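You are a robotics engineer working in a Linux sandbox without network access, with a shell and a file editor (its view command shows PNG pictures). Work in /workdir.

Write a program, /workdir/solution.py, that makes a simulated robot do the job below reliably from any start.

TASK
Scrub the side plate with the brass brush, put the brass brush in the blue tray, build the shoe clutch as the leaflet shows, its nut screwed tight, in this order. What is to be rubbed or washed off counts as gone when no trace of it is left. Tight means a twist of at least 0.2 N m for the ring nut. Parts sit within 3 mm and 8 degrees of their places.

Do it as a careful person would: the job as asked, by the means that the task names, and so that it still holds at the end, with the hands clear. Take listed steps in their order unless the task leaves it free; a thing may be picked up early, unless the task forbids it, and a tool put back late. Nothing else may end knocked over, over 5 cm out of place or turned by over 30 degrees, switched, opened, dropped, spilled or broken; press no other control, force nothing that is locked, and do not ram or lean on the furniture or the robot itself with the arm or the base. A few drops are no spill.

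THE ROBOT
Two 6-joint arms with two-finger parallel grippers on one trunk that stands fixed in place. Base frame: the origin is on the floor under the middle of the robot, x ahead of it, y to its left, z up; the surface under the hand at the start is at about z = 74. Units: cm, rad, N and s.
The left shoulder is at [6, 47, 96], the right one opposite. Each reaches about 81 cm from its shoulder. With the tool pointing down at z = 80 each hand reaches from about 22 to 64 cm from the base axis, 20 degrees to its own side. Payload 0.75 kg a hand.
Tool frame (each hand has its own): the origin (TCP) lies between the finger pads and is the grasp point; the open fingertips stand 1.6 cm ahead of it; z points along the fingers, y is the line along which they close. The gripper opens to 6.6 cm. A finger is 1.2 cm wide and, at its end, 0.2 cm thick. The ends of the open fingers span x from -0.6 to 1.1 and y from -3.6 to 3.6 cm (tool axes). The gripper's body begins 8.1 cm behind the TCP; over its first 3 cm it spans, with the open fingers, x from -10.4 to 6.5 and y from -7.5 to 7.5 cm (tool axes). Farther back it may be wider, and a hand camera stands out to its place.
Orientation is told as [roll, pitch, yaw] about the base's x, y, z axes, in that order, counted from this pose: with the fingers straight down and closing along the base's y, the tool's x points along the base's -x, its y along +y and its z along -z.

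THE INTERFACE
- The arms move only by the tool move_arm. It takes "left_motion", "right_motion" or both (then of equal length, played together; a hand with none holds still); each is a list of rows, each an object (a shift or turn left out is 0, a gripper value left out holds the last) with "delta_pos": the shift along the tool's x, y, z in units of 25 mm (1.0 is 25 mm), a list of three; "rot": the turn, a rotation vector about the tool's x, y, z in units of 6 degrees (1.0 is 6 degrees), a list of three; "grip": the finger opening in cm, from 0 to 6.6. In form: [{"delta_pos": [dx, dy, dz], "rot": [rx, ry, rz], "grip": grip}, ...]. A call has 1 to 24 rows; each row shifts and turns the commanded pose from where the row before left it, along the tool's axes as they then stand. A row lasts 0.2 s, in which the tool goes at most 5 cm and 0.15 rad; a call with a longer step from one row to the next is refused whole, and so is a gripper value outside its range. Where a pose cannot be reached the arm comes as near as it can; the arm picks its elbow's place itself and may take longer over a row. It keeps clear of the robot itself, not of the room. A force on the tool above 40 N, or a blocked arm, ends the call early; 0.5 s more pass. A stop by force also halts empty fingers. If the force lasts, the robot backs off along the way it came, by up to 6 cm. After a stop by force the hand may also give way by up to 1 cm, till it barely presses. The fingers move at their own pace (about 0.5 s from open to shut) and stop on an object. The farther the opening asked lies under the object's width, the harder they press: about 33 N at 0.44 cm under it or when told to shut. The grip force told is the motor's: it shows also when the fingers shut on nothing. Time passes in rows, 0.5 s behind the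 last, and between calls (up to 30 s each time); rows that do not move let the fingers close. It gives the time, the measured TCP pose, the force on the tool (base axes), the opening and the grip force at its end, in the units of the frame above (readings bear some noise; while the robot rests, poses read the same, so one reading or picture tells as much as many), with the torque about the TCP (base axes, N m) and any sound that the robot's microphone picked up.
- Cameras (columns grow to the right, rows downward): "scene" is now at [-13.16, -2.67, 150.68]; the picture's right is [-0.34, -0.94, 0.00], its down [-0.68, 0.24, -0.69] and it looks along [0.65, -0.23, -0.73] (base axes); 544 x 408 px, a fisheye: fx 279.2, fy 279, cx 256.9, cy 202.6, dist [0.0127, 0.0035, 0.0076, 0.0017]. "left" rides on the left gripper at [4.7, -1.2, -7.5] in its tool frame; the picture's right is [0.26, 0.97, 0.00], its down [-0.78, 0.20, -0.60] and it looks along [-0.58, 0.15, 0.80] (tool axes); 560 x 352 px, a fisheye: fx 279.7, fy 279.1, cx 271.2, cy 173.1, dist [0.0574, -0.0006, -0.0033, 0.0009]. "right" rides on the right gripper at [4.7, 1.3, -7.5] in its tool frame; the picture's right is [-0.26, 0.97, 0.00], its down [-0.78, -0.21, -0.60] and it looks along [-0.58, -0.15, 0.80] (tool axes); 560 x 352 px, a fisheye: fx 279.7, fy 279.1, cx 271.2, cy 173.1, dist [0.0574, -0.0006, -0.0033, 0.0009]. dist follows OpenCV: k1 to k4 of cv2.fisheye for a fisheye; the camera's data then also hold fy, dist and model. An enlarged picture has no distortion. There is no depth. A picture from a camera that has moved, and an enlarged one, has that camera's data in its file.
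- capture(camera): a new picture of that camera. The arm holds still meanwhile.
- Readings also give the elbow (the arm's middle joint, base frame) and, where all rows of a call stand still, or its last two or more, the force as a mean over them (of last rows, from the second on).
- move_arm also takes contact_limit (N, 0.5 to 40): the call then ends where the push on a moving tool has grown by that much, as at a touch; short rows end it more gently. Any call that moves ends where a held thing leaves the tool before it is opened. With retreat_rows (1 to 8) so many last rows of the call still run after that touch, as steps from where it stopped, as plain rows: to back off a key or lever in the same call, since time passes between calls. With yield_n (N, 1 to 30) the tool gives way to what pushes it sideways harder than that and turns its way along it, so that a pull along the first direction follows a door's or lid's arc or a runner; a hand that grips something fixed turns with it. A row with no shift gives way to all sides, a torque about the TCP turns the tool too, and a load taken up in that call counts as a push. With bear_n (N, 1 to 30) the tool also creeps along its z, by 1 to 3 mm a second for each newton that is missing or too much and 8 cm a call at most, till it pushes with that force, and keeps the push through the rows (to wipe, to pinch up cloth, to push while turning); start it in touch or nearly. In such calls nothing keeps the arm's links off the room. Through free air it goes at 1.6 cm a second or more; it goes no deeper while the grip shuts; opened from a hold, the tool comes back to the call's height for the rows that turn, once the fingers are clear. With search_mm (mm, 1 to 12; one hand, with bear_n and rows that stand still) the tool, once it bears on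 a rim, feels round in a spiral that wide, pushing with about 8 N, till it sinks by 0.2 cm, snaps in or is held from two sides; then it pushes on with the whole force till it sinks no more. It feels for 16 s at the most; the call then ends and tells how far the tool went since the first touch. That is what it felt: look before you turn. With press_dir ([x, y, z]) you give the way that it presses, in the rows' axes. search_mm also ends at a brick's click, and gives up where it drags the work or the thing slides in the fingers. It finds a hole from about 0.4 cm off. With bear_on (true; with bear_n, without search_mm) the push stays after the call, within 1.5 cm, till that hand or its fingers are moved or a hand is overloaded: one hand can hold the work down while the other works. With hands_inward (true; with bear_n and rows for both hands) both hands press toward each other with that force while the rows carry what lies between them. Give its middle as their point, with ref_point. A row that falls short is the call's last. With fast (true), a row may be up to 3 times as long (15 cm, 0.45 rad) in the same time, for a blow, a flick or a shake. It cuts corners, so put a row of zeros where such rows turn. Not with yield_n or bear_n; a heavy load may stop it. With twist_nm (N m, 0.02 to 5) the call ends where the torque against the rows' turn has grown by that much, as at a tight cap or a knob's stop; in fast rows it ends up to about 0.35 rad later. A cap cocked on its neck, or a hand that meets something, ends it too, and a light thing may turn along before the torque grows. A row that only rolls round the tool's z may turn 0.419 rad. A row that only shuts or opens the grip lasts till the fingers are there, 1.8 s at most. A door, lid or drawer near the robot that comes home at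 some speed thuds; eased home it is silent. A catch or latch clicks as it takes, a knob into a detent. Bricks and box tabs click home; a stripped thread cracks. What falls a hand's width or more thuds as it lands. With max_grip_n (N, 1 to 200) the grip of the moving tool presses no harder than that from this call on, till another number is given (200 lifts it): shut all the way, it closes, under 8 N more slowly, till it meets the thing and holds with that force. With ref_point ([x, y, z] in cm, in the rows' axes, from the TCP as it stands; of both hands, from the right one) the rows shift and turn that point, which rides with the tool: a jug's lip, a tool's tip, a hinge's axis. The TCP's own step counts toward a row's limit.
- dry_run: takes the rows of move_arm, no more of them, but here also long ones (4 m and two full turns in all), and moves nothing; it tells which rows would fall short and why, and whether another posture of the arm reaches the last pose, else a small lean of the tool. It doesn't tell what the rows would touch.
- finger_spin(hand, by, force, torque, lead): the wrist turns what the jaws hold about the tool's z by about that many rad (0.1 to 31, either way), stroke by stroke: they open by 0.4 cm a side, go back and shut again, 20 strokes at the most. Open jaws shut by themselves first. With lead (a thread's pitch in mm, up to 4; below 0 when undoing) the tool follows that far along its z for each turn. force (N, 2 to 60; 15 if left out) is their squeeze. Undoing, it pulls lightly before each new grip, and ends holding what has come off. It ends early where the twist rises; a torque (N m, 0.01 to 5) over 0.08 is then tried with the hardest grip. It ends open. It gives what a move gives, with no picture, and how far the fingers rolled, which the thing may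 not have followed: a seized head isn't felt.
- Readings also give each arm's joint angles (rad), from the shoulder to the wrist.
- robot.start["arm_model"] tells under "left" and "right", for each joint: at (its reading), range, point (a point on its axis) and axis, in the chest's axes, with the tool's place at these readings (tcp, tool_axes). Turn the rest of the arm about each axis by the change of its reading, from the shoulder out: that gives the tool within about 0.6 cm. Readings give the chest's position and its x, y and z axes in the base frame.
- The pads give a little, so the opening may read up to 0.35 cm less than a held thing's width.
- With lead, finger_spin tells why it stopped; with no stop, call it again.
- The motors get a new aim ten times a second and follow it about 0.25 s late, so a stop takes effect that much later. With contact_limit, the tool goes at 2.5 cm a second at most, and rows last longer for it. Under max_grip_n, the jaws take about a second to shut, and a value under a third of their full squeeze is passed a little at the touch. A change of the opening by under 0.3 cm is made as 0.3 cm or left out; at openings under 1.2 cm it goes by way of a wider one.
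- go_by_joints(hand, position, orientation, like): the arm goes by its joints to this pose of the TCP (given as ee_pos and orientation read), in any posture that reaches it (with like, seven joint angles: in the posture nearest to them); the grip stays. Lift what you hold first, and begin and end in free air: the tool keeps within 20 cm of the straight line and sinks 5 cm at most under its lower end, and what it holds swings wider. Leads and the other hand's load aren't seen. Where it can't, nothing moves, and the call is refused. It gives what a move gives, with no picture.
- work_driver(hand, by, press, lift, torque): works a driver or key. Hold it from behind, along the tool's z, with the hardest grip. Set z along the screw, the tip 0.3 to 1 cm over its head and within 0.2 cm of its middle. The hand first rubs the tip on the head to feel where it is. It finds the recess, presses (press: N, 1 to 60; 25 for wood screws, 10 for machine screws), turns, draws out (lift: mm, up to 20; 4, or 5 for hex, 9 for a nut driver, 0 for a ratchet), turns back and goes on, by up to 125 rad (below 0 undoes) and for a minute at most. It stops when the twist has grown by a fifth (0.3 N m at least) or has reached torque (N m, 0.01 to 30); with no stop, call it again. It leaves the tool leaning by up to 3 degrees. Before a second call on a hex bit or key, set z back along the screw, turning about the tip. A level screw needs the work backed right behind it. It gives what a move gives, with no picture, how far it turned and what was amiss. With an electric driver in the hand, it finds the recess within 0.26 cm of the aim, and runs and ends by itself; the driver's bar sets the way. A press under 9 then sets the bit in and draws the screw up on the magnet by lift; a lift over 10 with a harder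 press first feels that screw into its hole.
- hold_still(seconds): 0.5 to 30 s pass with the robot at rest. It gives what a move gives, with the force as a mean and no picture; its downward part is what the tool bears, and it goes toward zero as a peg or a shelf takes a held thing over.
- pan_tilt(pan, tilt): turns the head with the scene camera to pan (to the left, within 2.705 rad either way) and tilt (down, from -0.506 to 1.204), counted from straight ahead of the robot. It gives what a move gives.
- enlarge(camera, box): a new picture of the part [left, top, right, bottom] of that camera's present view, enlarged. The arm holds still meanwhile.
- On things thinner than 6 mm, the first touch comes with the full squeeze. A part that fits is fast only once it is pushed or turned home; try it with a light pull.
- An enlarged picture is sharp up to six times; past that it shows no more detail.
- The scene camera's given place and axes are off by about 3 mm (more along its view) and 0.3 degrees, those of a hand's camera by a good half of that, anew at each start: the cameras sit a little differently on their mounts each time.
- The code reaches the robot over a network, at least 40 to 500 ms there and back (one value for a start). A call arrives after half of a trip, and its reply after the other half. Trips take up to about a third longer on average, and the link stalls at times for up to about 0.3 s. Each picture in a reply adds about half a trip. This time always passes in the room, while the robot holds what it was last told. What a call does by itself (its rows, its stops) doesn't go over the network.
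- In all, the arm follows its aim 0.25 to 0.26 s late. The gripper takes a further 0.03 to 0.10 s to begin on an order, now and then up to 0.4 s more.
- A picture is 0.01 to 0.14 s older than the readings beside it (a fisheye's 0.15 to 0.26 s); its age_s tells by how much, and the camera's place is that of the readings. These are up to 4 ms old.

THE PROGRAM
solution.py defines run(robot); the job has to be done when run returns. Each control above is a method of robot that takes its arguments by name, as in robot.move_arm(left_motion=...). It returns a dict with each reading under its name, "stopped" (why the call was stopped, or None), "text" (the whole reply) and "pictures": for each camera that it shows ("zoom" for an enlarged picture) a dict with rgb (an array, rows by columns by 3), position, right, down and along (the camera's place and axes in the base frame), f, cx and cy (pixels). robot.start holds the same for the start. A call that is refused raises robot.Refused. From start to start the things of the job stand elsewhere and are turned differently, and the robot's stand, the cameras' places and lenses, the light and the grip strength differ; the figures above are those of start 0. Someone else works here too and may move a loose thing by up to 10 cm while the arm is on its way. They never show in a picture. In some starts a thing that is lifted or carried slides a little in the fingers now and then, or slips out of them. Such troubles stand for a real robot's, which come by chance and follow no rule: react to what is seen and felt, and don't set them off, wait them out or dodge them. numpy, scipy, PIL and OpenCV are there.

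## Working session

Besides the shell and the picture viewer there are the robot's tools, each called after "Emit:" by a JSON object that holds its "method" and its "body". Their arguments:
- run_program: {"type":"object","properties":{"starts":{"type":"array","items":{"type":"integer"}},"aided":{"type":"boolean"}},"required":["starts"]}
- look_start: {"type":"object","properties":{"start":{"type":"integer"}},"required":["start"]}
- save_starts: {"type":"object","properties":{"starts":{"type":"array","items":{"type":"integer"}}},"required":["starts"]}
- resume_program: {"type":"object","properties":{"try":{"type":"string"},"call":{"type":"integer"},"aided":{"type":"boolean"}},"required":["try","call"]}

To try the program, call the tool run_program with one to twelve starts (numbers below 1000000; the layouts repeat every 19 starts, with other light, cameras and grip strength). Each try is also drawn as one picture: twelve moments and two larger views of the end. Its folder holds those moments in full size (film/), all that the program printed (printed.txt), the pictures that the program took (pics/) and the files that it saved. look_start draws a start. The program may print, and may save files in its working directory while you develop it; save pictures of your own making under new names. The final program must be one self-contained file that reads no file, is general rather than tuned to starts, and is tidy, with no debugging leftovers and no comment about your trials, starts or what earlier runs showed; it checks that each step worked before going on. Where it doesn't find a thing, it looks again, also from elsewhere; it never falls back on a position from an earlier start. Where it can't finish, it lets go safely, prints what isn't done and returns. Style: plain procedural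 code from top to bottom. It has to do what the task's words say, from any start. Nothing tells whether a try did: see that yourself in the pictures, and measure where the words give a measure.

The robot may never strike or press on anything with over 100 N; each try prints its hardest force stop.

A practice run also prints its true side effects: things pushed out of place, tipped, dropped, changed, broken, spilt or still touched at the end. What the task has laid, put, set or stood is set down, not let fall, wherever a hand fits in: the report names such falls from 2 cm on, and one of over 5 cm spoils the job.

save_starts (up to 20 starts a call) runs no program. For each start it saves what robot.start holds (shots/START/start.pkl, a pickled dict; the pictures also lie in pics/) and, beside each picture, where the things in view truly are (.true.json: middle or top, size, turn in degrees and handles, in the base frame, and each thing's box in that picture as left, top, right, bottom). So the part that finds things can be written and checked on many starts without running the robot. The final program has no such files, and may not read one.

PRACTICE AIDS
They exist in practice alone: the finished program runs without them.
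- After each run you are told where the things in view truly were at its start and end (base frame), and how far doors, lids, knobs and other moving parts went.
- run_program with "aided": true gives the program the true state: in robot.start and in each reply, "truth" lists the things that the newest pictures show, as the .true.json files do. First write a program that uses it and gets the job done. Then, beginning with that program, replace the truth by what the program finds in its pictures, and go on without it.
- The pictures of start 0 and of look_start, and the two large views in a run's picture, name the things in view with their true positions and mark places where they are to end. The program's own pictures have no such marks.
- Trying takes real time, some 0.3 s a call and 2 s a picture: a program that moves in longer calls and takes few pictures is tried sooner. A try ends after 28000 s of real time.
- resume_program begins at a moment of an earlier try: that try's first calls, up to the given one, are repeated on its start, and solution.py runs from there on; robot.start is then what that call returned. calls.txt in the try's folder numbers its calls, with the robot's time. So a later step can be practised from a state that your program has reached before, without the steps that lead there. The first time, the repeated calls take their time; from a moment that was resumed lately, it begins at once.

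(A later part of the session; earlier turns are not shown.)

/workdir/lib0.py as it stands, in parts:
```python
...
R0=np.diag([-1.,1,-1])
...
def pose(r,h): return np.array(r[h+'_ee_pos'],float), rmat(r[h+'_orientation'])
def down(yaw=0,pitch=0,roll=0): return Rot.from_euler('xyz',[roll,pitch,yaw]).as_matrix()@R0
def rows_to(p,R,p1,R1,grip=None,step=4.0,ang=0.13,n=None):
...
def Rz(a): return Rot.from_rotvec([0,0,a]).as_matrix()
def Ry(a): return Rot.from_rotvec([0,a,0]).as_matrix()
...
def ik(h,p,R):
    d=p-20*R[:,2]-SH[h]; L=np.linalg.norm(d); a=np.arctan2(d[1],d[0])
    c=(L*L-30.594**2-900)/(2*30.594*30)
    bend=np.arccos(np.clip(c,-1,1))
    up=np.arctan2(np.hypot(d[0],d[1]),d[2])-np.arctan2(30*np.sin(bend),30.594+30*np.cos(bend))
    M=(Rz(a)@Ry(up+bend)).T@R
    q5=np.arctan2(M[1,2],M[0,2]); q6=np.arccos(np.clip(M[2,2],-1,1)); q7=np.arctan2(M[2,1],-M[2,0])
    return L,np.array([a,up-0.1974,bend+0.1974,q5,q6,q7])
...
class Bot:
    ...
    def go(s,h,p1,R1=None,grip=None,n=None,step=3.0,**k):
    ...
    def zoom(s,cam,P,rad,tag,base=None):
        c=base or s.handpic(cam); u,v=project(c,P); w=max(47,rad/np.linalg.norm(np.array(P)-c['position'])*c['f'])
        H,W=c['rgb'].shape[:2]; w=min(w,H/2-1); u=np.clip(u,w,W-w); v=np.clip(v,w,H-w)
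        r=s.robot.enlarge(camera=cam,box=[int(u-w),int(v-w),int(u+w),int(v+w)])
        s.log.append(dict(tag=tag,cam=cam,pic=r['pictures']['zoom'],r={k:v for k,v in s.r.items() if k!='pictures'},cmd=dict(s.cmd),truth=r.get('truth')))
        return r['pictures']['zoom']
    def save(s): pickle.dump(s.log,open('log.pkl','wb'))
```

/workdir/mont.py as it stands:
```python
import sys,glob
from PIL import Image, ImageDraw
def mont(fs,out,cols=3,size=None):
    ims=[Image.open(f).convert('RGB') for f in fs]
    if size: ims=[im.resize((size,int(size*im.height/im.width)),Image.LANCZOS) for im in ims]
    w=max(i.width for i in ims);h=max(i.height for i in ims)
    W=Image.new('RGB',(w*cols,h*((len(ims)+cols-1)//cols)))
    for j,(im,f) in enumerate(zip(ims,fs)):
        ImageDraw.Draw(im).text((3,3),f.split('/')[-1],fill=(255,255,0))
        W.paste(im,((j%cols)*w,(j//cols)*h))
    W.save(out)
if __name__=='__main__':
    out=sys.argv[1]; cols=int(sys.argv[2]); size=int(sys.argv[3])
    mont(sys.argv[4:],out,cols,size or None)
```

View /workdir/v/a.png

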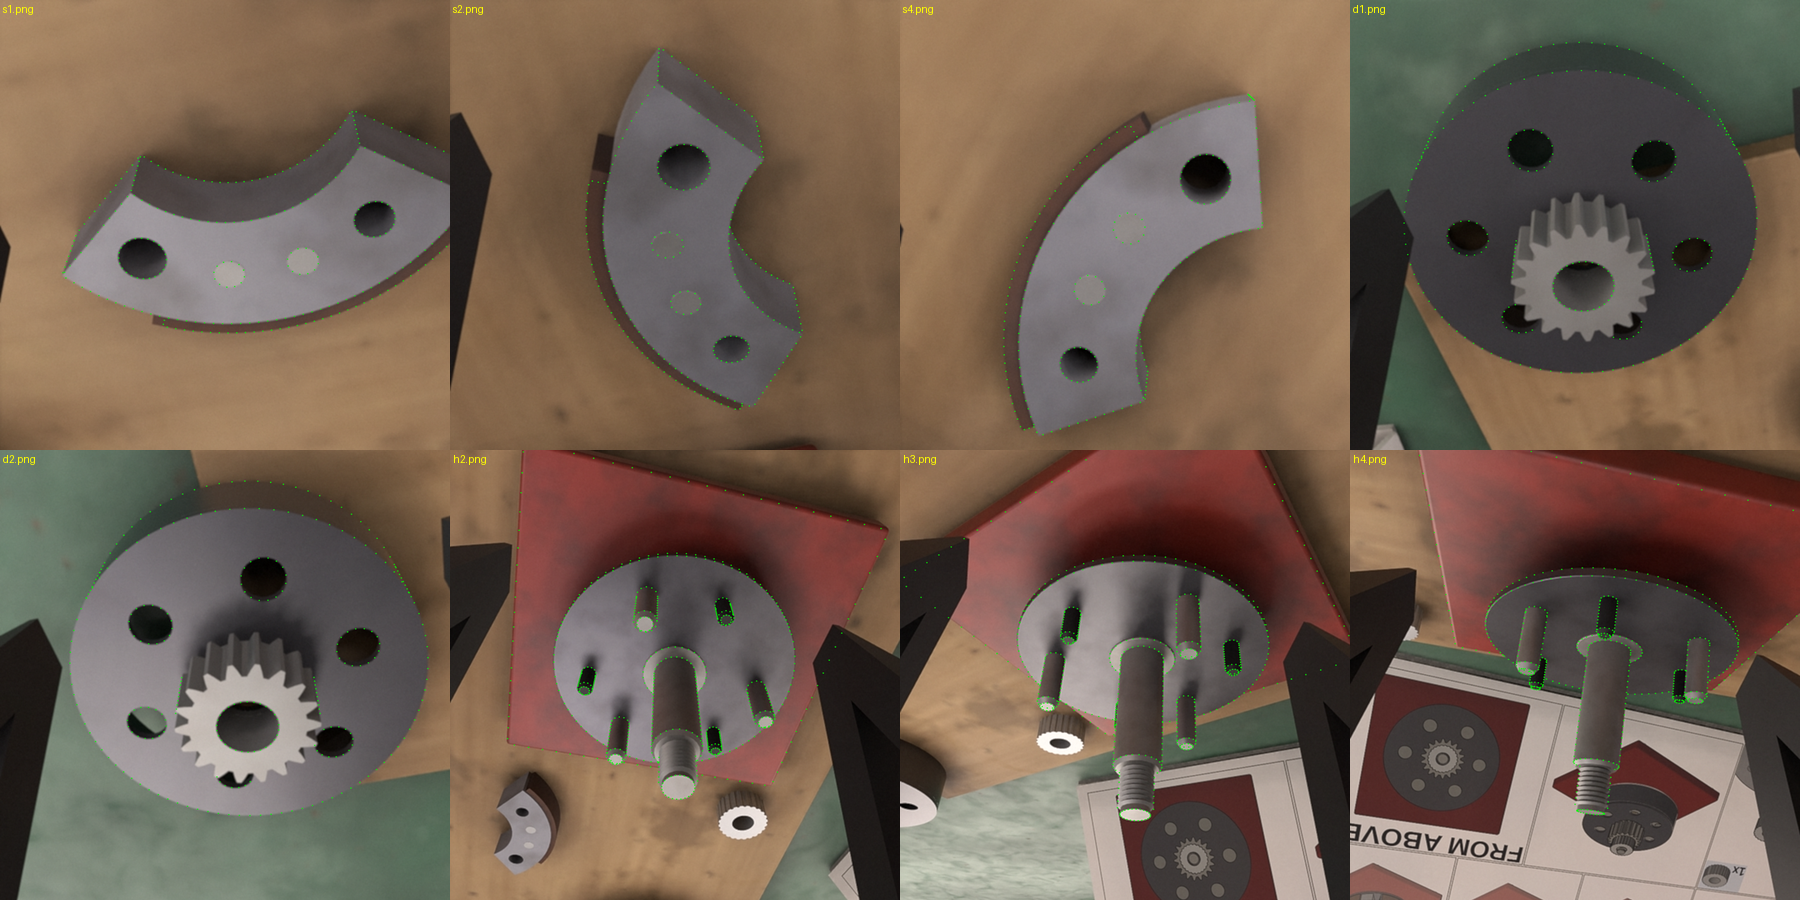

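```bash
cd /workdir; cat > explore3.py <<'EOF'
def run(robot):
    b=Bot(robot)
    T={t['name']:t for t in robot.start['truth']}
    H=np.array(T['drive plate on its holder']['centre']); H[2]=75.2
    h='left' if H[1]>0 else 'right'; o='right' if h=='left' else 'left'; sg=1 if h=='left' else -1
    b.go(o,[30,-40*sg,100],down(0.3*sg))
    b.go(h,[30,15*sg,95],down(0))
    b.r=robot.pan_tilt(pan=0.2*sg,tilt=0.85)
    if h=='left':
      sc=robot.capture(camera='scene')['pictures']['scene']
      for R,g,P in ((Ry(0.6)@R0,6.6,[28,15,92]),(Ry(0.6)@Rz(-np.pi/2)@R0,2.5,[28,15,92]),(Ry(-.8)@R0,2.5,[40,15,100])):
        b.go(h,P,R,grip=g); b.r=robot.hold_still(seconds=0.7); p,R=pose(b.r,h)
        b.zoom('scene',p-3*R[:,2],6,'finger',base=sc)
        b.zoom('scene',p-8*R[:,2],14,'hand',base=sc)
        r=robot.capture(camera=h); b.log.append(dict(tag='own',cam=h,pic=r['pictures'][h],r={k:v for k,v in b.r.items() if k!='pictures'}))
    yaw=-0.75*sg; R=Rz(yaw)@Ry(-0.45)@R0; P=H+[-3*np.cos(yaw),-3*np.sin(yaw),10]
    b.go(h,P+[0,0,5],R,grip=4.5); b.go(h,P)
    def say(tag):
        p,Rm=pose(b.r,h); pc,Rc=b.cmd[h]; q=ik(h,p,Rm)[1]; qc=ik(h,pc,Rc)[1]
        print(tag,b.r['t'],'cmd',(Rz(-yaw)@(pc-P)).round(2),'read',(Rz(-yaw)@(p-P)).round(2),'dq',np.round((q-qc)*1000).astype(int),b.r[h+'_contact_force'])
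    def pic(): b.zoom(h,H+[0,0,4.5],5.5,'holder')
    say('arrive'); 
    for i in range(2): b.r=robot.hold_still(seconds=1.5); say('wait')
    pic()
    for ax in range(3):
        for d in [.2]*4+[-.2]*7+[.3]:
            v=np.zeros(3); v[ax]=d*(2 if ax==2 else 1)
            b.go(h,b.cmd[h][0]+Rz(yaw)@v); say('step')
            if h=='left' and ax<2 and d<0.25: pic()
    for pre in ([2,2,2],[-2,-2,2],[-2,2,0]):
        b.go(h,P+pre); 
        p=P+pre; rows=[]
        for k,a in enumerate(np.linspace(1,0,12)):
            p1=P+Rz(yaw)@(np.array([.7,.7,1.4])*a*(-1)**k); rows+=rows_to(p,R,p1,R,n=1,step=5)+[{'delta_pos':[0,0,0]}]; p=p1
        b.r=robot.move_arm(**{h+'_motion':rows}); b.cmd[h]=(P,R); say('dither'); 
        b.r=robot.hold_still(seconds=1.0); say('wait'); pic()
    for pre in ([2,2,2],[-2,-2,2],[-2,2,0]):
        b.go(h,P+pre); b.go(h,P+Rz(yaw)@[-1,1,2.5]); b.go(h,P,n=4); say('wiggle'); b.r=robot.hold_still(seconds=1.0); say('wait'); pic()
    if h=='right':
        b.go(h,H+[-13,0,8],Rz(.6)@Ry(-.3)@R0,grip=0); b.go(h,H+[-10,0,2.0])
        for i in range(6):
            b.go(h,b.cmd[h][0]+[.8,0,0],n=2); print(b.r[h+'_ee_pos'],b.r[h+'_contact_force'])
        b.go(h,H+[-13,0,8])
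    b.save()
EOF
cat lib0.py explore3.py > solution.py
```

```text
(no output)
```

Emit:
{"method": "run_program", "body": {"starts": [2,7], "aided": true}}

```text
start 2: the program ran to its end; ended at 130 s after 109 calls; force stops 0; side effects: none; picture: runs/005_start2/film.png
truly, at the start (base frame, cm): brass brush middle [29.9, -2.7, 75.5], turned -60.0 degrees; side plate middle [38.0, 17.6, 76.7], turned -90.0 degrees; tin top [53.1, 25.2, 75.6], turned -90.0 degrees; clutch shoe middle [47.5, -10.6, 75.9], turned -38.0 degrees; clutch shoe middle [43.3, -22.2, 75.9], turned -164.0 degrees; clutch shoe middle [35.0, -16.0, 75.9], turned -38.0 degrees; clutch drum middle [57.5, -16.2, 77.6], turned -90.0 degrees; ring nut middle [57.4, 13.5, 75.8], turned -22.0 degrees; shoe clutch board middle [47.8, 3.0, 75.4], turned -90.0 degrees; drive plate on its holder middle [53.3, 3.0, 80.1], turned -90.0 degrees; blue tray middle [53.1, 25.2, 76.1], turned -90.0 degrees
truly, at the end (base frame, cm): brass brush middle [29.9, -2.7, 75.5], turned -60.0 degrees; side plate middle [38.0, 17.6, 76.7], turned -90.0 degrees; tin top [53.1, 25.2, 75.6], turned -90.0 degrees; clutch shoe middle [47.5, -10.6, 75.9], turned -38.0 degrees; clutch shoe middle [43.3, -22.2, 75.9], turned -164.0 degrees; clutch shoe middle [35.0, -16.0, 75.9], turned -38.0 degrees; clutch drum middle [57.5, -16.2, 77.6], turned -90.0 degrees; ring nut middle [57.4, 13.5, 75.8], turned -22.0 degrees; drive plate on its holder middle [53.3, 3.0, 80.1], turned -90.0 degrees; shoe clutch board middle [47.8, 3.0, 75.4], turned -90.0 degrees; blue tray middle [53.1, 25.2, 76.1], turned -90.0 degrees; shoe clutch leaflet middle [77.1, 2.8, 87.3], turned -93.0 degrees;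 orange washing basket middle [69.1, 43.3, 78.2], turned -86.0 degrees; blue work shirt middle [71.2, 44.3, 78.8], its own corners (two of the hem, then the upper outer ends) [[69.7, 53.6, 74.8], [73.2, 43.4, 74.6], [57.7, 51.3, 75.6], [76.7, 51.7, 74.5]], the middle of its top edge [68.8, 32.9, 74.8], 12% lying open
[ 2 11  2 -7  1  4] [0.4, 0.6, -3.5]
step 69.2 cmd [-0.3 -0.6  0. ] read [-0.52 -0.62 -0.75] dq [ 1 11  1 -8  4  6] [0.2, -0.3, -2.1]
step 70.8 cmd [-0.3 -0.3  0. ] read [-0.51 -0.6  -0.72] dq [-4 10  2 -4  1 -1] [0.9, -0.4, -2.6]
step 71.8 cmd [-0.3 -0.3  0.4] read [-0.6  -0.49 -0.75] dq [-3 15  6 -2 -3 -2] [-2.9, 2.2, -4.5]
step 72.9 cmd [-0.3 -0.3  0.8] read [-0.73 -0.5  -0.75] dq [-3 21  7 -4  0  0] [-0.1, 0.7, -7.0]
step 73.9 cmd [-0.3 -0.3  1.2] read [-0.82 -0.5  -0.69] dq [-3 25 11 -2 -3 -2] [2.3, -1.6, -6.9]
step 75.0 cmd [-0.3 -0.3  1.6] read [-0.75 -0.49 -0.32] dq [-2 27  7 -6 -1  1] [1.2, -1.9, -7.4]
step 76.1 cmd [-0.3 -0.3  1.2] read [-0.66 -0.5  -0.24] dq [-2 22  2 -6  4  1] [8.7, -7.9, -4.5]
step 77.2 cmd [-0.3 -0.3  0.8] read [-0.53 -0.47 -0.12] dq [-1 15 -1 -6  5  2] [10.0, -8.4, -3.5]
step 78.2 cmd [-0.3 -0.3  0.4] read [-0.35 -0.48 -0.04] dq [-2 10 -6 -6  6  2] [5.9, -6.0, 0.6]
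step 79.2 cmd [-0.3 -0.3  0. ] read [-0.24 -0.49 -0.03] dq [-2  4 -8 -5  6  1] [4.8, -4.4, 2.0]
step 80.3 cmd [-0.3 -0.3 -0.4] read [-0.18 -0.49 -0.06] dq [-2 -2 -9 -6  8  2] [4.2, -3.2, 3.1]
step 81.4 cmd [-0.3 -0.3 -0.8] read [-0.23 -0.45 -0.35] dq [-1 -6 -4 -6  6  3] [-1.9, 1.1, 3.9]
step 82.5 cmd [-0.3 -0.3 -1.2] read [-0.2  -0.47 -0.61] dq [-1 -8 -4 -6  6  2] [-0.1, 0.5, 3.9]
step 83.6 cmd [-0.3 -0.3 -0.6] read [-0.28 -0.46 -0.66] dq [-1  2 -1 -6 -1  2] [3.4, -3.4, -0.5]
dither 90.4 cmd [0. 0. 0.] read [-0.12  0.06 -0.22] dq [ 3  3  1 -8  4  8] [-2.2, 2.3, 0.0]
wait 92.2 cmd [0. 0. 0.] read [-0.11  0.05 -0.22] dq [ 2  3  0 -5  4  4] [-1.0, 2.7, 0.9]
dither 99.6 cmd [0. 0. 0.] read [-0.15  0.02 -0.25] dq [ 2  2  3 -6  2  4] [-8.6, 7.7, -0.7]
wait 101.5 cmd [0. 0. 0.] read [-0.13  0.03 -0.23] dq [ 2  2  2 -7  3  4] [-6.2, 5.5, 0.8]
dither 108.8 cmd [0. 0. 0.] read [-0.06  0.02 -0.14] dq [ 2  2 -1 -6  4  3] [0.4, -0.6, 0.5]
wait 110.6 cmd [0. 0. 0.] read [-0.06  0.02 -0.14] dq [ 2  2 -1 -6  4  3] [-0.2, 1.1, 0.7]
wiggle 115.1 cmd [0. 0. 0.] read [-0.18  0.07  0.08] dq [ 3 -3  1 -7 10  5] [-10.7, 11.1, 1.8]
wait 116.9 cmd [0. 0. 0.] read [-0.14  0.07  0.09] dq [ 3 -3  1 -7  8  5] [-8.9, 10.3, 2.2]
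wiggle 121.6 cmd [0. 0. 0.] read [-0.27  0.03  0.16] dq [ 2 -7  5 -7 11  4] [-10.6, 11.0, 1.8]
wait 123.5 cmd [0. 0. 0.] read [-0.2   0.03  0.15] dq [ 2 -6  3 -7 10  4] [-9.5, 9.6, 1.8]
wiggle 127.9 cmd [0. 0. 0.] read [-0.26  0.04  0.14] dq [ 2 -8  7 -7  7  4] [-11.2, 10.7, 2.2]
wait 129.8 cmd [0. 0. 0.] read [-0.2   0.04  0.1 ] dq [ 2 -5  4 -7  8  4] [-9.8, 9.4, 2.5]

start 7: the program ran to its end; ended at 108 s after 80 calls; force stops 1, the hardest at 40 N; side effects: none; picture: runs/005_start7/film.png
truly, at the start (base frame, cm): brass brush middle [37.3, -9.0, 76.8], turned -90.0 degrees; side plate middle [38.0, 7.6, 76.7], turned -90.0 degrees; tin top [53.1, 15.2, 75.6], turned -90.0 degrees; clutch shoe middle [45.0, -19.7, 75.9], turned -114.0 degrees; clutch shoe middle [32.1, -13.7, 75.9], turned -14.0 degrees; clutch shoe middle [30.8, -23.2, 75.7], turned 33.0 degrees; clutch drum middle [48.6, -32.5, 77.6], turned 87.0 degrees; ring nut middle [52.2, 7.2, 75.8], turned -73.0 degrees; shoe clutch board middle [47.8, -7.0, 75.4], turned -90.0 degrees; blue tray middle [53.1, 15.2, 76.1], turned -90.0 degrees; drive plate on its holder middle [53.3, -7.0, 80.1], turned -90.0 degrees; orange washing basket middle [63.3, 32.6, 78.2], turned -91.0 degrees; blue work shirt middle [65.6, 33.4, 78.8], its own corners (two of the hem, then the upper outer ends) [[64.9, 42.8, 74.8], [67.5, 32.3, 74.6], [52.7, 41.5, 75.6], [71.7, 40.2, 74.5]], the middle of its top edge [62.1, 22.3, 74.8], 12% lying open
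truly, at the end (base frame, cm): brass brush middle [37.3, -9.0, 76.8], turned -90.0 degrees; side plate middle [38.0, 7.6, 76.7], turned -90.0 degrees; tin top [53.1, 15.2, 75.6], turned -90.0 degrees; clutch shoe middle [45.0, -19.7, 75.9], turned -114.0 degrees; clutch shoe middle [32.1, -13.7, 75.9], turned -14.0 degrees; clutch shoe middle [30.8, -23.2, 75.7], turned 33.0 degrees; clutch drum middle [48.6, -32.5, 77.6], turned 87.0 degrees; ring nut middle [52.2, 7.2, 75.8], turned -73.0 degrees; shoe clutch board middle [47.8, -7.0, 75.4], turned -90.0 degrees; drive plate on its holder middle [53.6, -6.8, 80.1], turned -92.0 degrees; blue tray middle [53.1, 15.2, 76.1], turned -90.0 degrees; shoe clutch leaflet middle [78.0, -5.0, 87.3], turned -85.0 degrees; orange washing basket middle [63.3, 32.6, 78.2], turned -91.0 degrees; blue work shirt middle [65.6, 33.4, 78.8], its own corners (two of the hem, then the upper outer ends) [[64.9, 42.8, 74.8], [67.5, 32.3, 74.6], [52.7, 41.5, 75.6], [71.7, 40.2, 74.5]], the middle of its top edge [62.1, 22.3, 74.8], 12% lying open
-0.3  1.2] read [-0.78 -0.29 -0.64] dq [-1 28  5  5  2  0] [0.1, 0.8, -7.5]
step 42.4 cmd [-0.3 -0.3  1.6] read [-0.68 -0.27 -0.2 ] dq [-1 31 -2  5  7 -1] [1.4, 0.3, -7.5]
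step 43.5 cmd [-0.3 -0.3  1.2] read [-0.61 -0.27 -0.14] dq [-1 24 -5  5 12 -1] [8.5, 6.1, -4.6]
step 44.5 cmd [-0.3 -0.3  0.8] read [-0.48 -0.3  -0.05] dq [ -1  18 -10   1  16   5] [5.6, 3.9, -1.8]
step 45.4 cmd [-0.3 -0.3  0.4] read [-0.21 -0.33  0.06] dq [ -1  13 -16   2  15   4] [7.4, 5.8, -0.6]
step 46.4 cmd [-0.3 -0.3  0. ] read [-0.1  -0.32  0.11] dq [  0   6 -16   1  13   5] [4.5, 4.0, 2.1]
step 47.4 cmd [-0.3 -0.3 -0.4] read [-0.16 -0.31 -0.07] dq [  0   0 -12   0  13   2] [4.5, 4.7, 2.4]
step 48.5 cmd [-0.3 -0.3 -0.8] read [-0.07 -0.35 -0.07] dq [ -1  -7 -13   2  14   1] [2.3, 1.5, 5.1]
step 49.5 cmd [-0.3 -0.3 -1.2] read [-0.09 -0.35 -0.6 ] dq [ -1  -3 -17   1  20   2] [-2.3, -1.2, 4.0]
step 50.4 cmd [-0.3 -0.3 -0.6] read [-0.14 -0.34 -0.65] dq [ -1   7 -12   1   8   1] [0.6, 2.2, -0.8]
dither 57.2 cmd [0. 0. 0.] read [-0.4   0.16 -1.14] dq [ 2 17  1  3 10  4] [-2.0, -1.7, -5.7]
wait 59.0 cmd [0. 0. 0.] read [-0.35  0.16 -1.08] dq [ 2 17  0  0  9  7] [-1.6, -1.2, -4.5]
dither 66.2 cmd [0. 0. 0.] read [-0.03  0.18  0.02] dq [ 3  2 -6  1 11  4] [-5.0, -3.8, 1.7]
wait 68.0 cmd [0. 0. 0.] read [-0.02  0.18  0.02] dq [ 3  2 -7  1 12  4] [-4.3, -2.7, 1.4]
dither 75.0 cmd [0. 0. 0.] read [-0.22  0.15 -0.45] dq [2 6 1 1 7 2] [-4.4, -3.7, -1.1]
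wait 76.8 cmd [0. 0. 0.] read [-0.2   0.15 -0.42] dq [ 2  6 -1  1  8  2] [-4.8, -3.2, 0.3]
wiggle 81.2 cmd [0. 0. 0.] read [-0.17  0.08  0.19] dq [ 1 -4 -2  0 15  2] [-7.7, -6.3, 2.1]
wait 83.0 cmd [0. 0. 0.] read [-0.13  0.07  0.19] dq [ 1 -4 -2  1 13  1] [-7.3, -5.3, 2.8]
wiggle 87.4 cmd [0. 0. 0.] read [-0.2   0.29  0.01] dq [ 5 -2 -1 -3 15  8] [-11.8, -8.6, 1.9]
wait 89.2 cmd [0. 0. 0.] read [-0.09  0.27  0.06] dq [ 5 -1 -3 -2 12  7] [-10.3, -7.7, 1.4]
wiggle 93.4 cmd [0. 0. 0.] read [-0.29  0.12  0.17] dq [ 2 -8  4  0 13  3] [-11.5, -8.8, 2.2]
wait 95.2 cmd [0. 0. 0.] read [-0.25  0.12  0.19] dq [ 1 -7  2  2 15  1] [-10.3, -6.9, 2.0]
[43.78, -6.93, 77.39] [-8.3, -10.4, 1.8]
[44.74, -6.97, 77.32] [-10.6, -10.7, 2.0]
[45.38, -6.92, 77.39] [-12.1, -12.0, 4.6]
[45.44, -6.91, 77.36] [-22.3, -21.5, 11.8]
!! [] stopped in row 2 (right hand): the force on the tool passed its limit at 40 N (the readings are from after the stop); the commanded pose is now the measured one
[45.4, -6.47, 77.19] [7.2, 6.6, -3.1]
[45.69, -6.76, 77.33] [-12.5, -11.4, 2.2]
```

```bash
cd /workdir; ls -d --time-style=full-iso -l runs/*/pics; cat runs/005*/printed.txt; cat runs/006*/printed.txt
```

```text
drwxr-xr-x 2 agent agent 4096 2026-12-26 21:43:10.363166310 +0000 runs/002_start15/pics
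drwxr-xr-x 2 agent agent 4096 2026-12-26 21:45:49.731133251 +0000 runs/003_start15/pics
drwxr-xr-x 2 agent agent 4096 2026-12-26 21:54:25.840047329 +0000 runs/004_start3/pics
drwxr-xr-x 2 agent agent 4096 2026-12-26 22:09:59.737638854 +0000 runs/005_start2/pics
drwxr-xr-x 2 agent agent 4096 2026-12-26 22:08:27.347483151 +0000 runs/005_start7/pics
arrive 28.9 cmd [0. 0. 0.] read [ 0.13 -0.06  0.57] dq [ 0 -6 -7 -4  7  0] [2.0, -1.4, 4.5]
wait 31.2 cmd [0. 0. 0.] read [ 0.08 -0.06  0.43] dq [ 0 -6 -1 -6  2  2] [1.6, -2.1, 3.7]
wait 33.5 cmd [0. 0. 0.] read [ 0.03 -0.07  0.33] dq [ 0 -6  0 -5  2  1] [0.3, -1.4, 2.7]
step 35.1 cmd [ 0.2 -0.   0. ] read [ 0.04 -0.06 -0.01] dq [ 0 -5  9 -5 -2  1] [-12.9, 11.6, 1.1]
step 36.7 cmd [ 0.4 -0.   0. ] read [ 0.25 -0.04  0.04] dq [ 1 -5  7 -6  0  2] [-12.7, 12.2, 0.2]
step 38.3 cmd [ 0.6 -0.   0. ] read [ 0.46 -0.06 -0.02] dq [ 0 -4  8 -5 -2  1] [-12.7, 12.1, 0.6]
step 39.8 cmd [ 0.8 -0.   0. ] read [ 0.67 -0.08  0.08] dq [ 0 -5  6 -5  1  1] [-13.0, 11.9, 0.0]
step 41.3 cmd [ 0.6 -0.   0. ] read [ 0.59 -0.06 -0.11] dq [ 0  3 -3 -5  3  1] [5.5, -5.5, 0.8]
step 42.9 cmd [ 0.4 -0.   0. ] read [ 0.37 -0.04 -0.45] dq [ 1 11 -8 -6  7  2] [8.4, -7.9, 0.1]
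step 44.5 cmd [ 0.2 -0.   0. ] read [ 0.15 -0.06 -0.78] dq [ 0 17 -9 -5  7  1] [10.4, -10.8, -1.6]
step 46.1 cmd [0. 0. 0.] read [-0.12 -0.06 -1.21] dq [ 0 24 -9 -4  6  0] [14.2, -13.3, -2.8]
step 47.7 cmd [-0.2  0.   0. ] read [-0.35 -0.07 -1.46] dq [ 0 28 -9 -5  4  3] [14.1, -14.3, -4.1]
step 49.2 cmd [-0.4  0.   0. ] read [-0.57 -0.05 -1.44] dq [ 0 27 -7 -5  4  3] [14.8, -14.6, -3.9]
step 50.8 cmd [-0.6  0.   0. ] read [-0.76 -0.06 -1.45] dq [  0  29 -11  -5   8   3] [15.2, -13.9, -4.8]
step 52.4 cmd [-0.3  0.   0. ] read [-0.81 -0.06 -1.35] dq [ 0 15 12 -6 -1  2] [-2.8, 1.4, -4.2]
step 53.4 cmd [-0.3  0.2  0. ] read [-0.68  0.07 -1.19] dq [-1 15  8 -4 -1  1] [-3.9, 3.5, -4.4]
step 55.1 cmd [-0.3  0.4  0. ] read [-0.63  0.27 -1.09] dq [-1 15  4 -4  2  3] [-4.0, 3.8, -4.0]
step 56.6 cmd [-0.3  0.6  0. ] read [-0.61  0.45 -1.03] dq [-2 15  3 -4  4  2] [2.9, -4.1, -2.8]
step 58.2 cmd [-0.3  0.8  0. ] read [-0.62  0.61 -0.99] dq [-2 13  5 -3  1  1] [2.5, -1.3, -3.1]
step 59.7 cmd [-0.3  0.6  0. ] read [-0.59  0.62 -0.95] dq [ 2 13  3 -6  2  7] [1.1, -0.9, -3.1]
step 61.4 cmd [-0.3  0.4  0. ] read [-0.56  0.52 -0.89] dq [ 4 12  3 -9  1  9] [5.3, -4.2, -2.5]
step 63.0 cmd [-0.3  0.2  0. ] read [-0.57  0.27 -0.88] dq [ 3 12  4 -8  1  8] [3.1, -3.1, -2.3]
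step 64.5 cmd [-0.3  0.   0. ] read [-0.54  0.08 -0.84] dq [ 3 12  2 -7  3  5] [3.3, -2.7, -2.4]
step 66.1 cmd [-0.3 -0.2  0. ] read [-0.56 -0.14 -0.81] dq [ 3 10  5 -7  0  5] [1.6, -0.8, -2.8]
step 67.6 cmd [-0.3 -0.4  0. ] read [-0.52 -0.36 -0.79] dq [ 2 11  2 -7  1  4] [0.4, 0.6, -3.5]
step 69.2 cmd [-0.3 -0.6  0. ] read [-0.52 -0.62 -0.75] dq [ 1 11  1 -8  4  6] [0.2, -0.3, -2.1]
step 70.8 cmd [-0.3 -0.3  0. ] read [-0.51 -0.6  -0.72] dq [-4 10  2 -4  1 -1] [0.9, -0.4, -2.6]
step 71.8 cmd [-0.3 -0.3  0.4] read [-0.6  -0.49 -0.75] dq [-3 15  6 -2 -3 -2] [-2.9, 2.2, -4.5]
step 72.9 cmd [-0.3 -0.3  0.8] read [-0.73 -0.5  -0.75] dq [-3 21  7 -4  0  0] [-0.1, 0.7, -7.0]
step 73.9 cmd [-0.3 -0.3  1.2] read [-0.82 -0.5  -0.69] dq [-3 25 11 -2 -3 -2] [2.3, -1.6, -6.9]
step 75.0 cmd [-0.3 -0.3  1.6] read [-0.75 -0.49 -0.32] dq [-2 27  7 -6 -1  1] [1.2, -1.9, -7.4]
step 76.1 cmd [-0.3 -0.3  1.2] read [-0.66 -0.5  -0.24] dq [-2 22  2 -6  4  1] [8.7, -7.9, -4.5]
step 77.2 cmd [-0.3 -0.3  0.8] read [-0.53 -0.47 -0.12] dq [-1 15 -1 -6  5  2] [10.0, -8.4, -3.5]
step 78.2 cmd [-0.3 -0.3  0.4] read [-0.35 -0.48 -0.04] dq [-2 10 -6 -6  6  2] [5.9, -6.0, 0.6]
step 79.2 cmd [-0.3 -0.3  0. ] read [-0.24 -0.49 -0.03] dq [-2  4 -8 -5  6  1] [4.8, -4.4, 2.0]
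step 80.3 cmd [-0.3 -0.3 -0.4] read [-0.18 -0.49 -0.06] dq [-2 -2 -9 -6  8  2] [4.2, -3.2, 3.1]
step 81.4 cmd [-0.3 -0.3 -0.8] read [-0.23 -0.45 -0.35] dq [-1 -6 -4 -6  6  3] [-1.9, 1.1, 3.9]
step 82.5 cmd [-0.3 -0.3 -1.2] read [-0.2  -0.47 -0.61] dq [-1 -8 -4 -6  6  2] [-0.1, 0.5, 3.9]
step 83.6 cmd [-0.3 -0.3 -0.6] read [-0.28 -0.46 -0.66] dq [-1  2 -1 -6 -1  2] [3.4, -3.4, -0.5]
dither 90.4 cmd [0. 0. 0.] read [-0.12  0.06 -0.22] dq [ 3  3  1 -8  4  8] [-2.2, 2.3, 0.0]
wait 92.2 cmd [0. 0. 0.] read [-0.11  0.05 -0.22] dq [ 2  3  0 -5  4  4] [-1.0, 2.7, 0.9]
dither 99.6 cmd [0. 0. 0.] read [-0.15  0.02 -0.25] dq [ 2  2  3 -6  2  4] [-8.6, 7.7, -0.7]
wait 101.5 cmd [0. 0. 0.] read [-0.13  0.03 -0.23] dq [ 2  2  2 -7  3  4] [-6.2, 5.5, 0.8]
dither 108.8 cmd [0. 0. 0.] read [-0.06  0.02 -0.14] dq [ 2  2 -1 -6  4  3] [0.4, -0.6, 0.5]
wait 110.6 cmd [0. 0. 0.] read [-0.06  0.02 -0.14] dq [ 2  2 -1 -6  4  3] [-0.2, 1.1, 0.7]
wiggle 115.1 cmd [0. 0. 0.] read [-0.18  0.07  0.08] dq [ 3 -3  1 -7 10  5] [-10.7, 11.1, 1.8]
wait 116.9 cmd [0. 0. 0.] read [-0.14  0.07  0.09] dq [ 3 -3  1 -7  8  5] [-8.9, 10.3, 2.2]
wiggle 121.6 cmd [0. 0. 0.] read [-0.27  0.03  0.16] dq [ 2 -7  5 -7 11  4] [-10.6, 11.0, 1.8]
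wait 123.5 cmd [0. 0. 0.] read [-0.2   0.03  0.15] dq [ 2 -6  3 -7 10  4] [-9.5, 9.6, 1.8]
wiggle 127.9 cmd [0. 0. 0.] read [-0.26  0.04  0.14] dq [ 2 -8  7 -7  7  4] [-11.2, 10.7, 2.2]
wait 129.8 cmd [0. 0. 0.] read [-0.2   0.04  0.1 ] dq [ 2 -5  4 -7  8  4] [-9.8, 9.4, 2.5]
arrive 9.2 cmd [0. 0. 0.] read [0.06 0.04 0.64] dq [  2 -11  -1  -5   5  11] [1.7, 1.0, 3.4]
wait 11.5 cmd [0. 0. 0.] read [0.03 0.06 0.56] dq [  2 -11   1  -5   2  12] [1.5, 1.8, 4.4]
wait 13.8 cmd [0. 0. 0.] read [0.03 0.08 0.5 ] dq [ 3 -9  0 -6  4 12] [0.7, 0.6, 3.3]
step 15.2 cmd [0.2 0.  0. ] read [-0.04  0.1   0.09] dq [ 2 -8 12 -2 -1  9] [-11.9, -10.6, 0.2]
step 16.1 cmd [0.4 0.  0. ] read [0.12 0.1  0.09] dq [  2 -10  14  -2  -3   9] [-12.6, -10.6, 1.0]
step 17.1 cmd [0.6 0.  0. ] read [0.45 0.14 0.13] dq [ 3 -7  8 -3 -1 10] [-11.3, -10.3, 0.6]
step 18.2 cmd [0.8 0.  0. ] read [0.6  0.13 0.08] dq [ 2 -8 12 -2 -4  8] [-12.1, -11.2, 1.0]
step 19.2 cmd [0.6 0.  0. ] read [0.62 0.14 0.1 ] dq [ 3 -1 -2 -6  3 14] [-0.3, -0.6, 2.4]
step 20.2 cmd [0.4 0.  0. ] read [ 0.52  0.15 -0.03] dq [ 4  5 -9 -4  6 13] [6.8, 4.4, 1.2]
step 21.2 cmd [0.2 0.  0. ] read [ 0.35  0.17 -0.3 ] dq [  4  12 -13  -5   7  14] [9.1, 6.2, 0.1]
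step 22.2 cmd [0. 0. 0.] read [ 0.03  0.17 -0.68] dq [  3  17 -11  -1   7   9] [11.5, 10.0, -2.1]
step 23.3 cmd [-0.2 -0.   0. ] read [-0.28  0.21 -1.1 ] dq [  5  24 -10  -5   7  12] [13.1, 11.7, -5.0]
step 24.3 cmd [-0.4 -0.   0. ] read [-0.51  0.22 -1.07] dq [  4  23 -10  -4  10  10] [13.8, 12.6, -4.2]
step 25.3 cmd [-0.6 -0.   0. ] read [-0.62  0.23 -1.1 ] dq [  5  26 -15  -5  12  10] [14.0, 12.2, -4.3]
step 26.3 cmd [-0.3 -0.   0. ] read [-0.67  0.23 -1.08] dq [ 4 15  5 -4  3  9] [-2.6, -1.4, -4.2]
step 27.3 cmd [-0.3  0.2  0. ] read [-0.64  0.22 -1.05] dq [ 0 15  5  1  1  3] [4.7, 4.4, -3.5]
step 28.3 cmd [-0.3  0.4  0. ] read [-0.62  0.31 -1.02] dq [-3 15  4  4  1 -1] [3.4, 2.0, -2.7]
step 29.3 cmd [-0.3  0.6  0. ] read [-0.62  0.64 -0.99] dq [ 0 14  4  3  2  3] [4.6, 4.4, -2.8]
step 30.3 cmd [-0.3  0.8  0. ] read [-0.57  0.77 -0.95] dq [-1 15  2  2  2  4] [6.0, 4.6, -3.1]
step 31.3 cmd [-0.3  0.6  0. ] read [-0.57  0.79 -0.93] dq [ 3 14  2 -2  2 11] [1.4, 2.3, -2.7]
step 32.3 cmd [-0.3  0.4  0. ] read [-0.56  0.52 -0.89] dq [ 2 13  4 -2  0  5] [2.8, 3.5, -3.4]
step 33.3 cmd [-0.3  0.2  0. ] read [-0.56  0.5  -0.87] dq [ 6 13  4 -4  1 11] [-3.1, -1.8, -2.3]
step 34.4 cmd [-0.3 -0.   0. ] read [-0.55  0.24 -0.87] dq [ 5 13  3 -3  1  9] [0.8, 1.6, -2.5]
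step 35.4 cmd [-0.3 -0.2  0. ] read [-0.54  0.16 -0.84] dq [ 7 12  4 -5  0 12] [-1.0, -0.7, -2.3]
step 36.4 cmd [-0.3 -0.4  0. ] read [-0.56 -0.21 -0.81] dq [ 4 11  4 -3  0  8] [3.8, 4.2, -2.3]
step 37.4 cmd [-0.3 -0.6  0. ] read [-0.59 -0.41 -0.79] dq [ 3 10  6 -1  0  4] [-1.7, -0.2, -2.6]
step 38.4 cmd [-0.3 -0.3  0. ] read [-0.61 -0.43 -0.79] dq [-3 10  5  3  2 -3] [-1.5, -0.8, -2.1]
step 39.4 cmd [-0.3 -0.3  0.4] read [-0.75 -0.3  -0.84] dq [-1 16  9  3 -1  0] [-3.4, -3.6, -5.0]
step 40.4 cmd [-0.3 -0.3  0.8] read [-0.71 -0.27 -0.68] dq [-1 22  5  6  1 -2] [-2.5, -2.3, -5.7]
step 41.4 cmd [-0.3 -0.3  1.2] read [-0.78 -0.29 -0.64] dq [-1 28  5  5  2  0] [0.1, 0.8, -7.5]
step 42.4 cmd [-0.3 -0.3  1.6] read [-0.68 -0.27 -0.2 ] dq [-1 31 -2  5  7 -1] [1.4, 0.3, -7.5]
step 43.5 cmd [-0.3 -0.3  1.2] read [-0.61 -0.27 -0.14] dq [-1 24 -5  5 12 -1] [8.5, 6.1, -4.6]
step 44.5 cmd [-0.3 -0.3  0.8] read [-0.48 -0.3  -0.05] dq [ -1  18 -10   1  16   5] [5.6, 3.9, -1.8]
step 45.4 cmd [-0.3 -0.3  0.4] read [-0.21 -0.33  0.06] dq [ -1  13 -16   2  15   4] [7.4, 5.8, -0.6]
step 46.4 cmd [-0.3 -0.3  0. ] read [-0.1  -0.32  0.11] dq [  0   6 -16   1  13   5] [4.5, 4.0, 2.1]
step 47.4 cmd [-0.3 -0.3 -0.4] read [-0.16 -0.31 -0.07] dq [  0   0 -12   0  13   2] [4.5, 4.7, 2.4]
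step 48.5 cmd [-0.3 -0.3 -0.8] read [-0.07 -0.35 -0.07] dq [ -1  -7 -13   2  14   1] [2.3, 1.5, 5.1]
step 49.5 cmd [-0.3 -0.3 -1.2] read [-0.09 -0.35 -0.6 ] dq [ -1  -3 -17   1  20   2] [-2.3, -1.2, 4.0]
step 50.4 cmd [-0.3 -0.3 -0.6] read [-0.14 -0.34 -0.65] dq [ -1   7 -12   1   8   1] [0.6, 2.2, -0.8]
dither 57.2 cmd [0. 0. 0.] read [-0.4   0.16 -1.14] dq [ 2 17  1  3 10  4] [-2.0, -1.7, -5.7]
wait 59.0 cmd [0. 0. 0.] read [-0.35  0.16 -1.08] dq [ 2 17  0  0  9  7] [-1.6, -1.2, -4.5]
dither 66.2 cmd [0. 0. 0.] read [-0.03  0.18  0.02] dq [ 3  2 -6  1 11  4] [-5.0, -3.8, 1.7]
wait 68.0 cmd [0. 0. 0.] read [-0.02  0.18  0.02] dq [ 3  2 -7  1 12  4] [-4.3, -2.7, 1.4]
dither 75.0 cmd [0. 0. 0.] read [-0.22  0.15 -0.45] dq [2 6 1 1 7 2] [-4.4, -3.7, -1.1]
wait 76.8 cmd [0. 0. 0.] read [-0.2   0.15 -0.42] dq [ 2  6 -1  1  8  2] [-4.8, -3.2, 0.3]
wiggle 81.2 cmd [0. 0. 0.] read [-0.17  0.08  0.19] dq [ 1 -4 -2  0 15  2] [-7.7, -6.3, 2.1]
wait 83.0 cmd [0. 0. 0.] read [-0.13  0.07  0.19] dq [ 1 -4 -2  1 13  1] [-7.3, -5.3, 2.8]
wiggle 87.4 cmd [0. 0. 0.] read [-0.2   0.29  0.01] dq [ 5 -2 -1 -3 15  8] [-11.8, -8.6, 1.9]
wait 89.2 cmd [0. 0. 0.] read [-0.09  0.27  0.06] dq [ 5 -1 -3 -2 12  7] [-10.3, -7.7, 1.4]
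wiggle 93.4 cmd [0. 0. 0.] read [-0.29  0.12  0.17] dq [ 2 -8  4  0 13  3] [-11.5, -8.8, 2.2]
wait 95.2 cmd [0. 0. 0.] read [-0.25  0.12  0.19] dq [ 1 -7  2  2 15  1] [-10.3, -6.9, 2.0]
[43.78, -6.93, 77.39] [-8.3, -10.4, 1.8]
[44.74, -6.97, 77.32] [-10.6, -10.7, 2.0]
[45.38, -6.92, 77.39] [-12.1, -12.0, 4.6]
[45.44, -6.91, 77.36] [-22.3, -21.5, 11.8]
!! [] stopped in row 2 (right hand): the force on the tool passed its limit at 40 N (the readings are from after the stop); the commanded pose is now the measured one
[45.4, -6.47, 77.19] [7.2, 6.6, -3.1]
[45.69, -6.76, 77.33] [-12.5, -11.4, 2.2]cat: 'runs/006*/printed.txt': No such file or directory
```

```bash
cd /workdir; python3 -c "
import pickle
from PIL import Image
L=pickle.load(open('runs/005_start2/log.pkl','rb'))
for i,l in enumerate(L[:9]):
    im=l['pic']['rgb']
    if l['tag']!='own': im=((im/255.)**0.6*255).astype('uint8')
    Image.fromarray(im).save(f'g/f{i:02d}_{l[\"tag\"]}.png')
"; python3 mont.py v/a.png 3 0 g/f*finger* g/f*hand* g/f*own*
```

```text
(no output)
```

View /workdir/v/a.png

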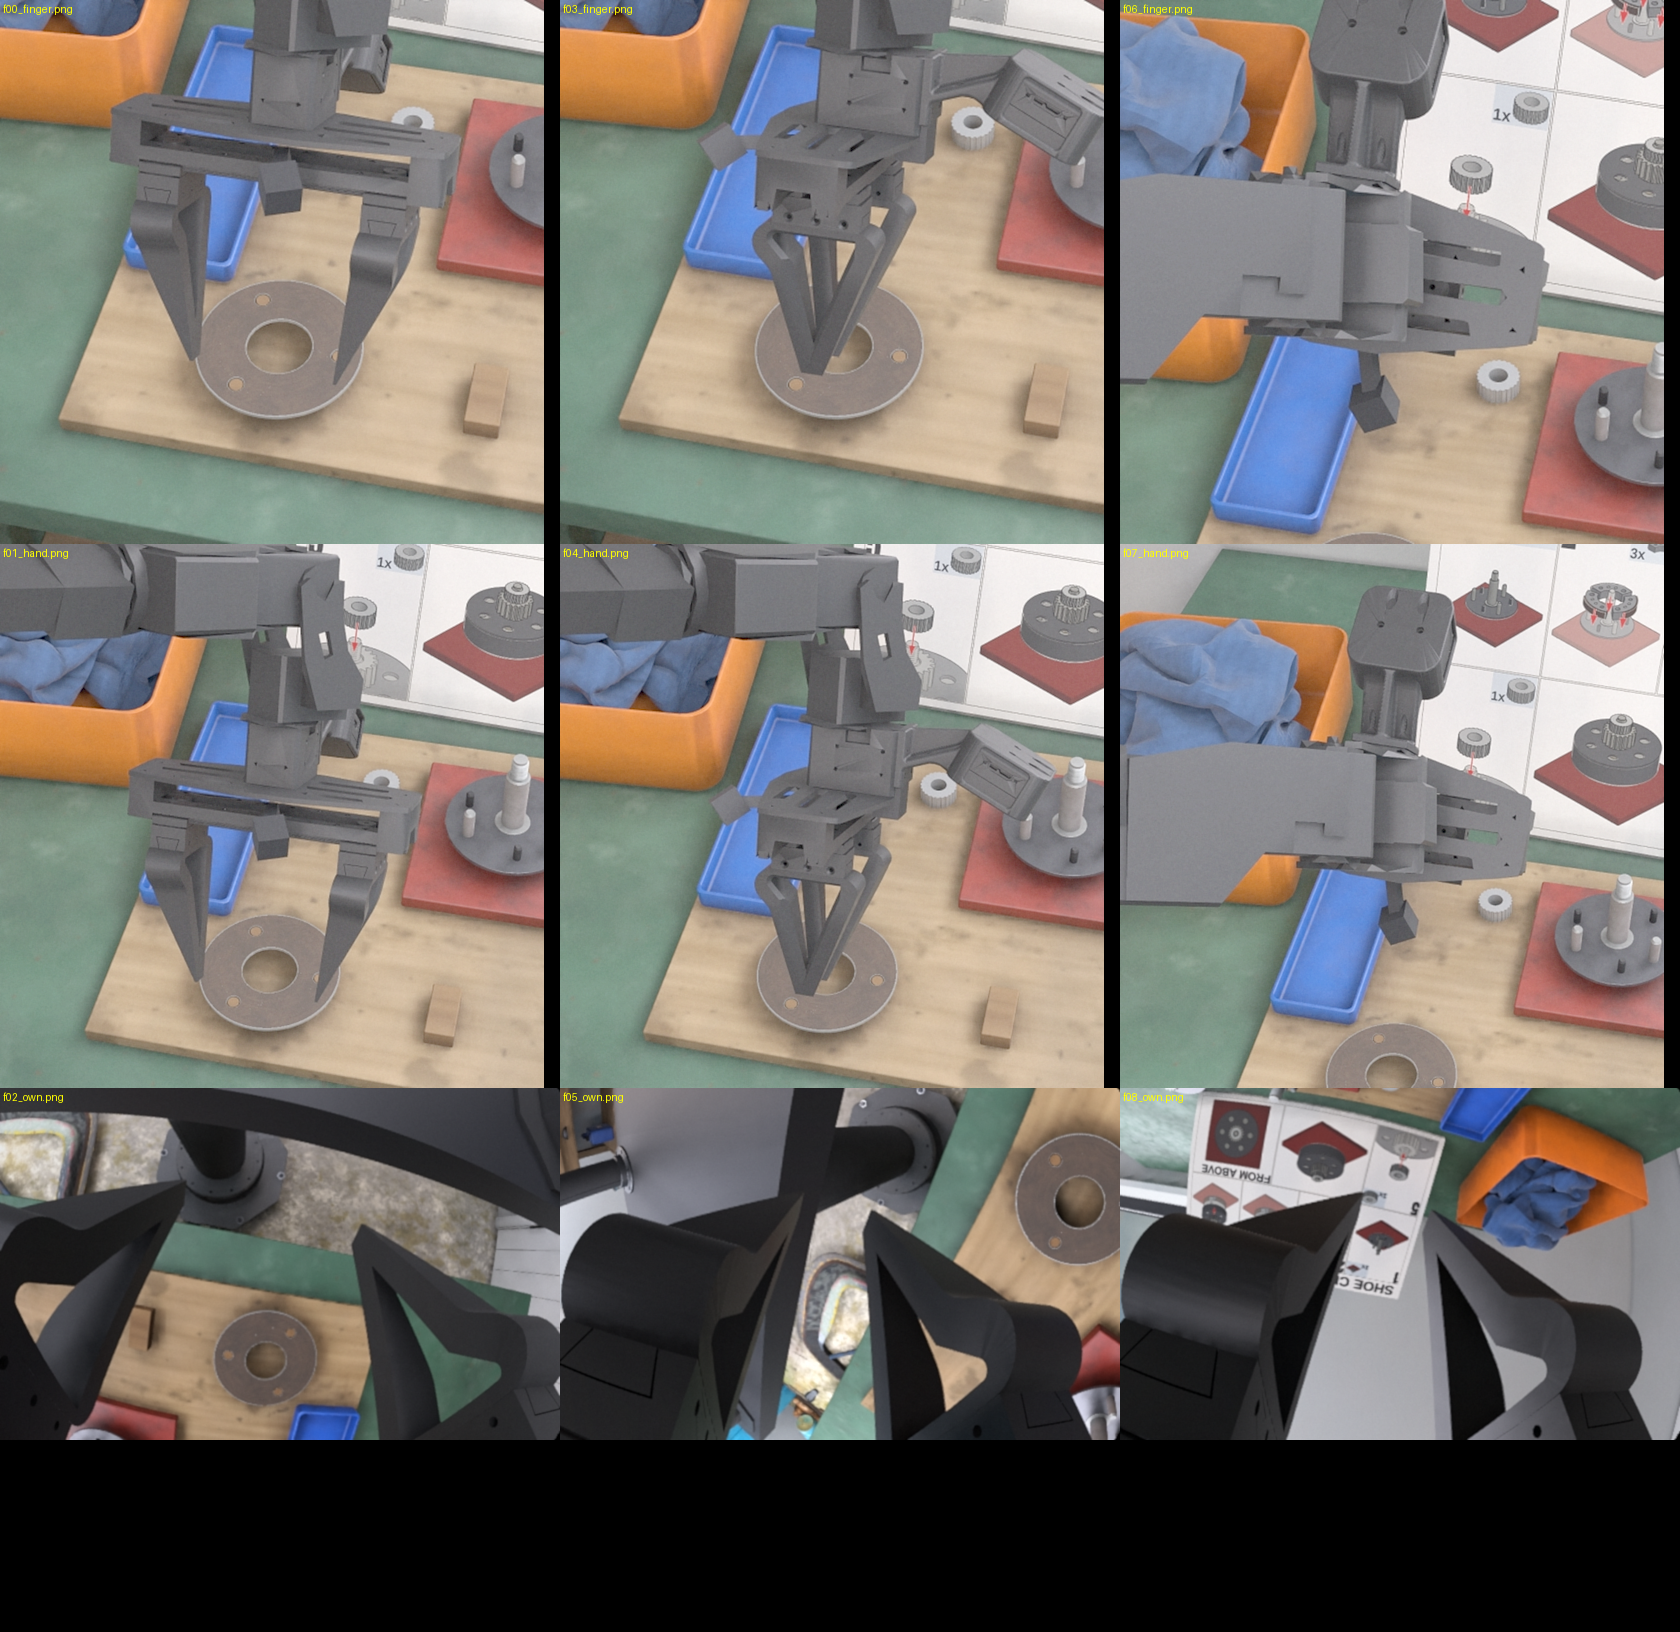

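```bash
cd /workdir; python3 -c "
import pickle,cv2,numpy as np
from PIL import Image, ImageDraw
L=pickle.load(open('runs/005_start2/log.pkl','rb'))
out=[]
for i in (2,8):
    im=((L[i]['pic']['rgb']/255.)**0.5*255).astype('uint8')[60:]
    im=cv2.resize(im,None,fx=3,fy=3,interpolation=cv2.INTER_CUBIC)
    for x in range(0,560,50):
        for y in range(100,352,50):
            cv2.drawMarker(im,(x*3+1,(y-60)*3+1),(255,255,0),cv2.MARKER_CROSS,8)
            if x%100==0: cv2.putText(im,f'{x},{y}',(x*3+5,(y-60)*3),0,.4,(255,255,0))
    out.append(im); print(L[i]['r']['left_grip_width'])
Image.fromarray(np.vstack(out)).save('v/a.png')
"
```

```text
6.61
2.49
```

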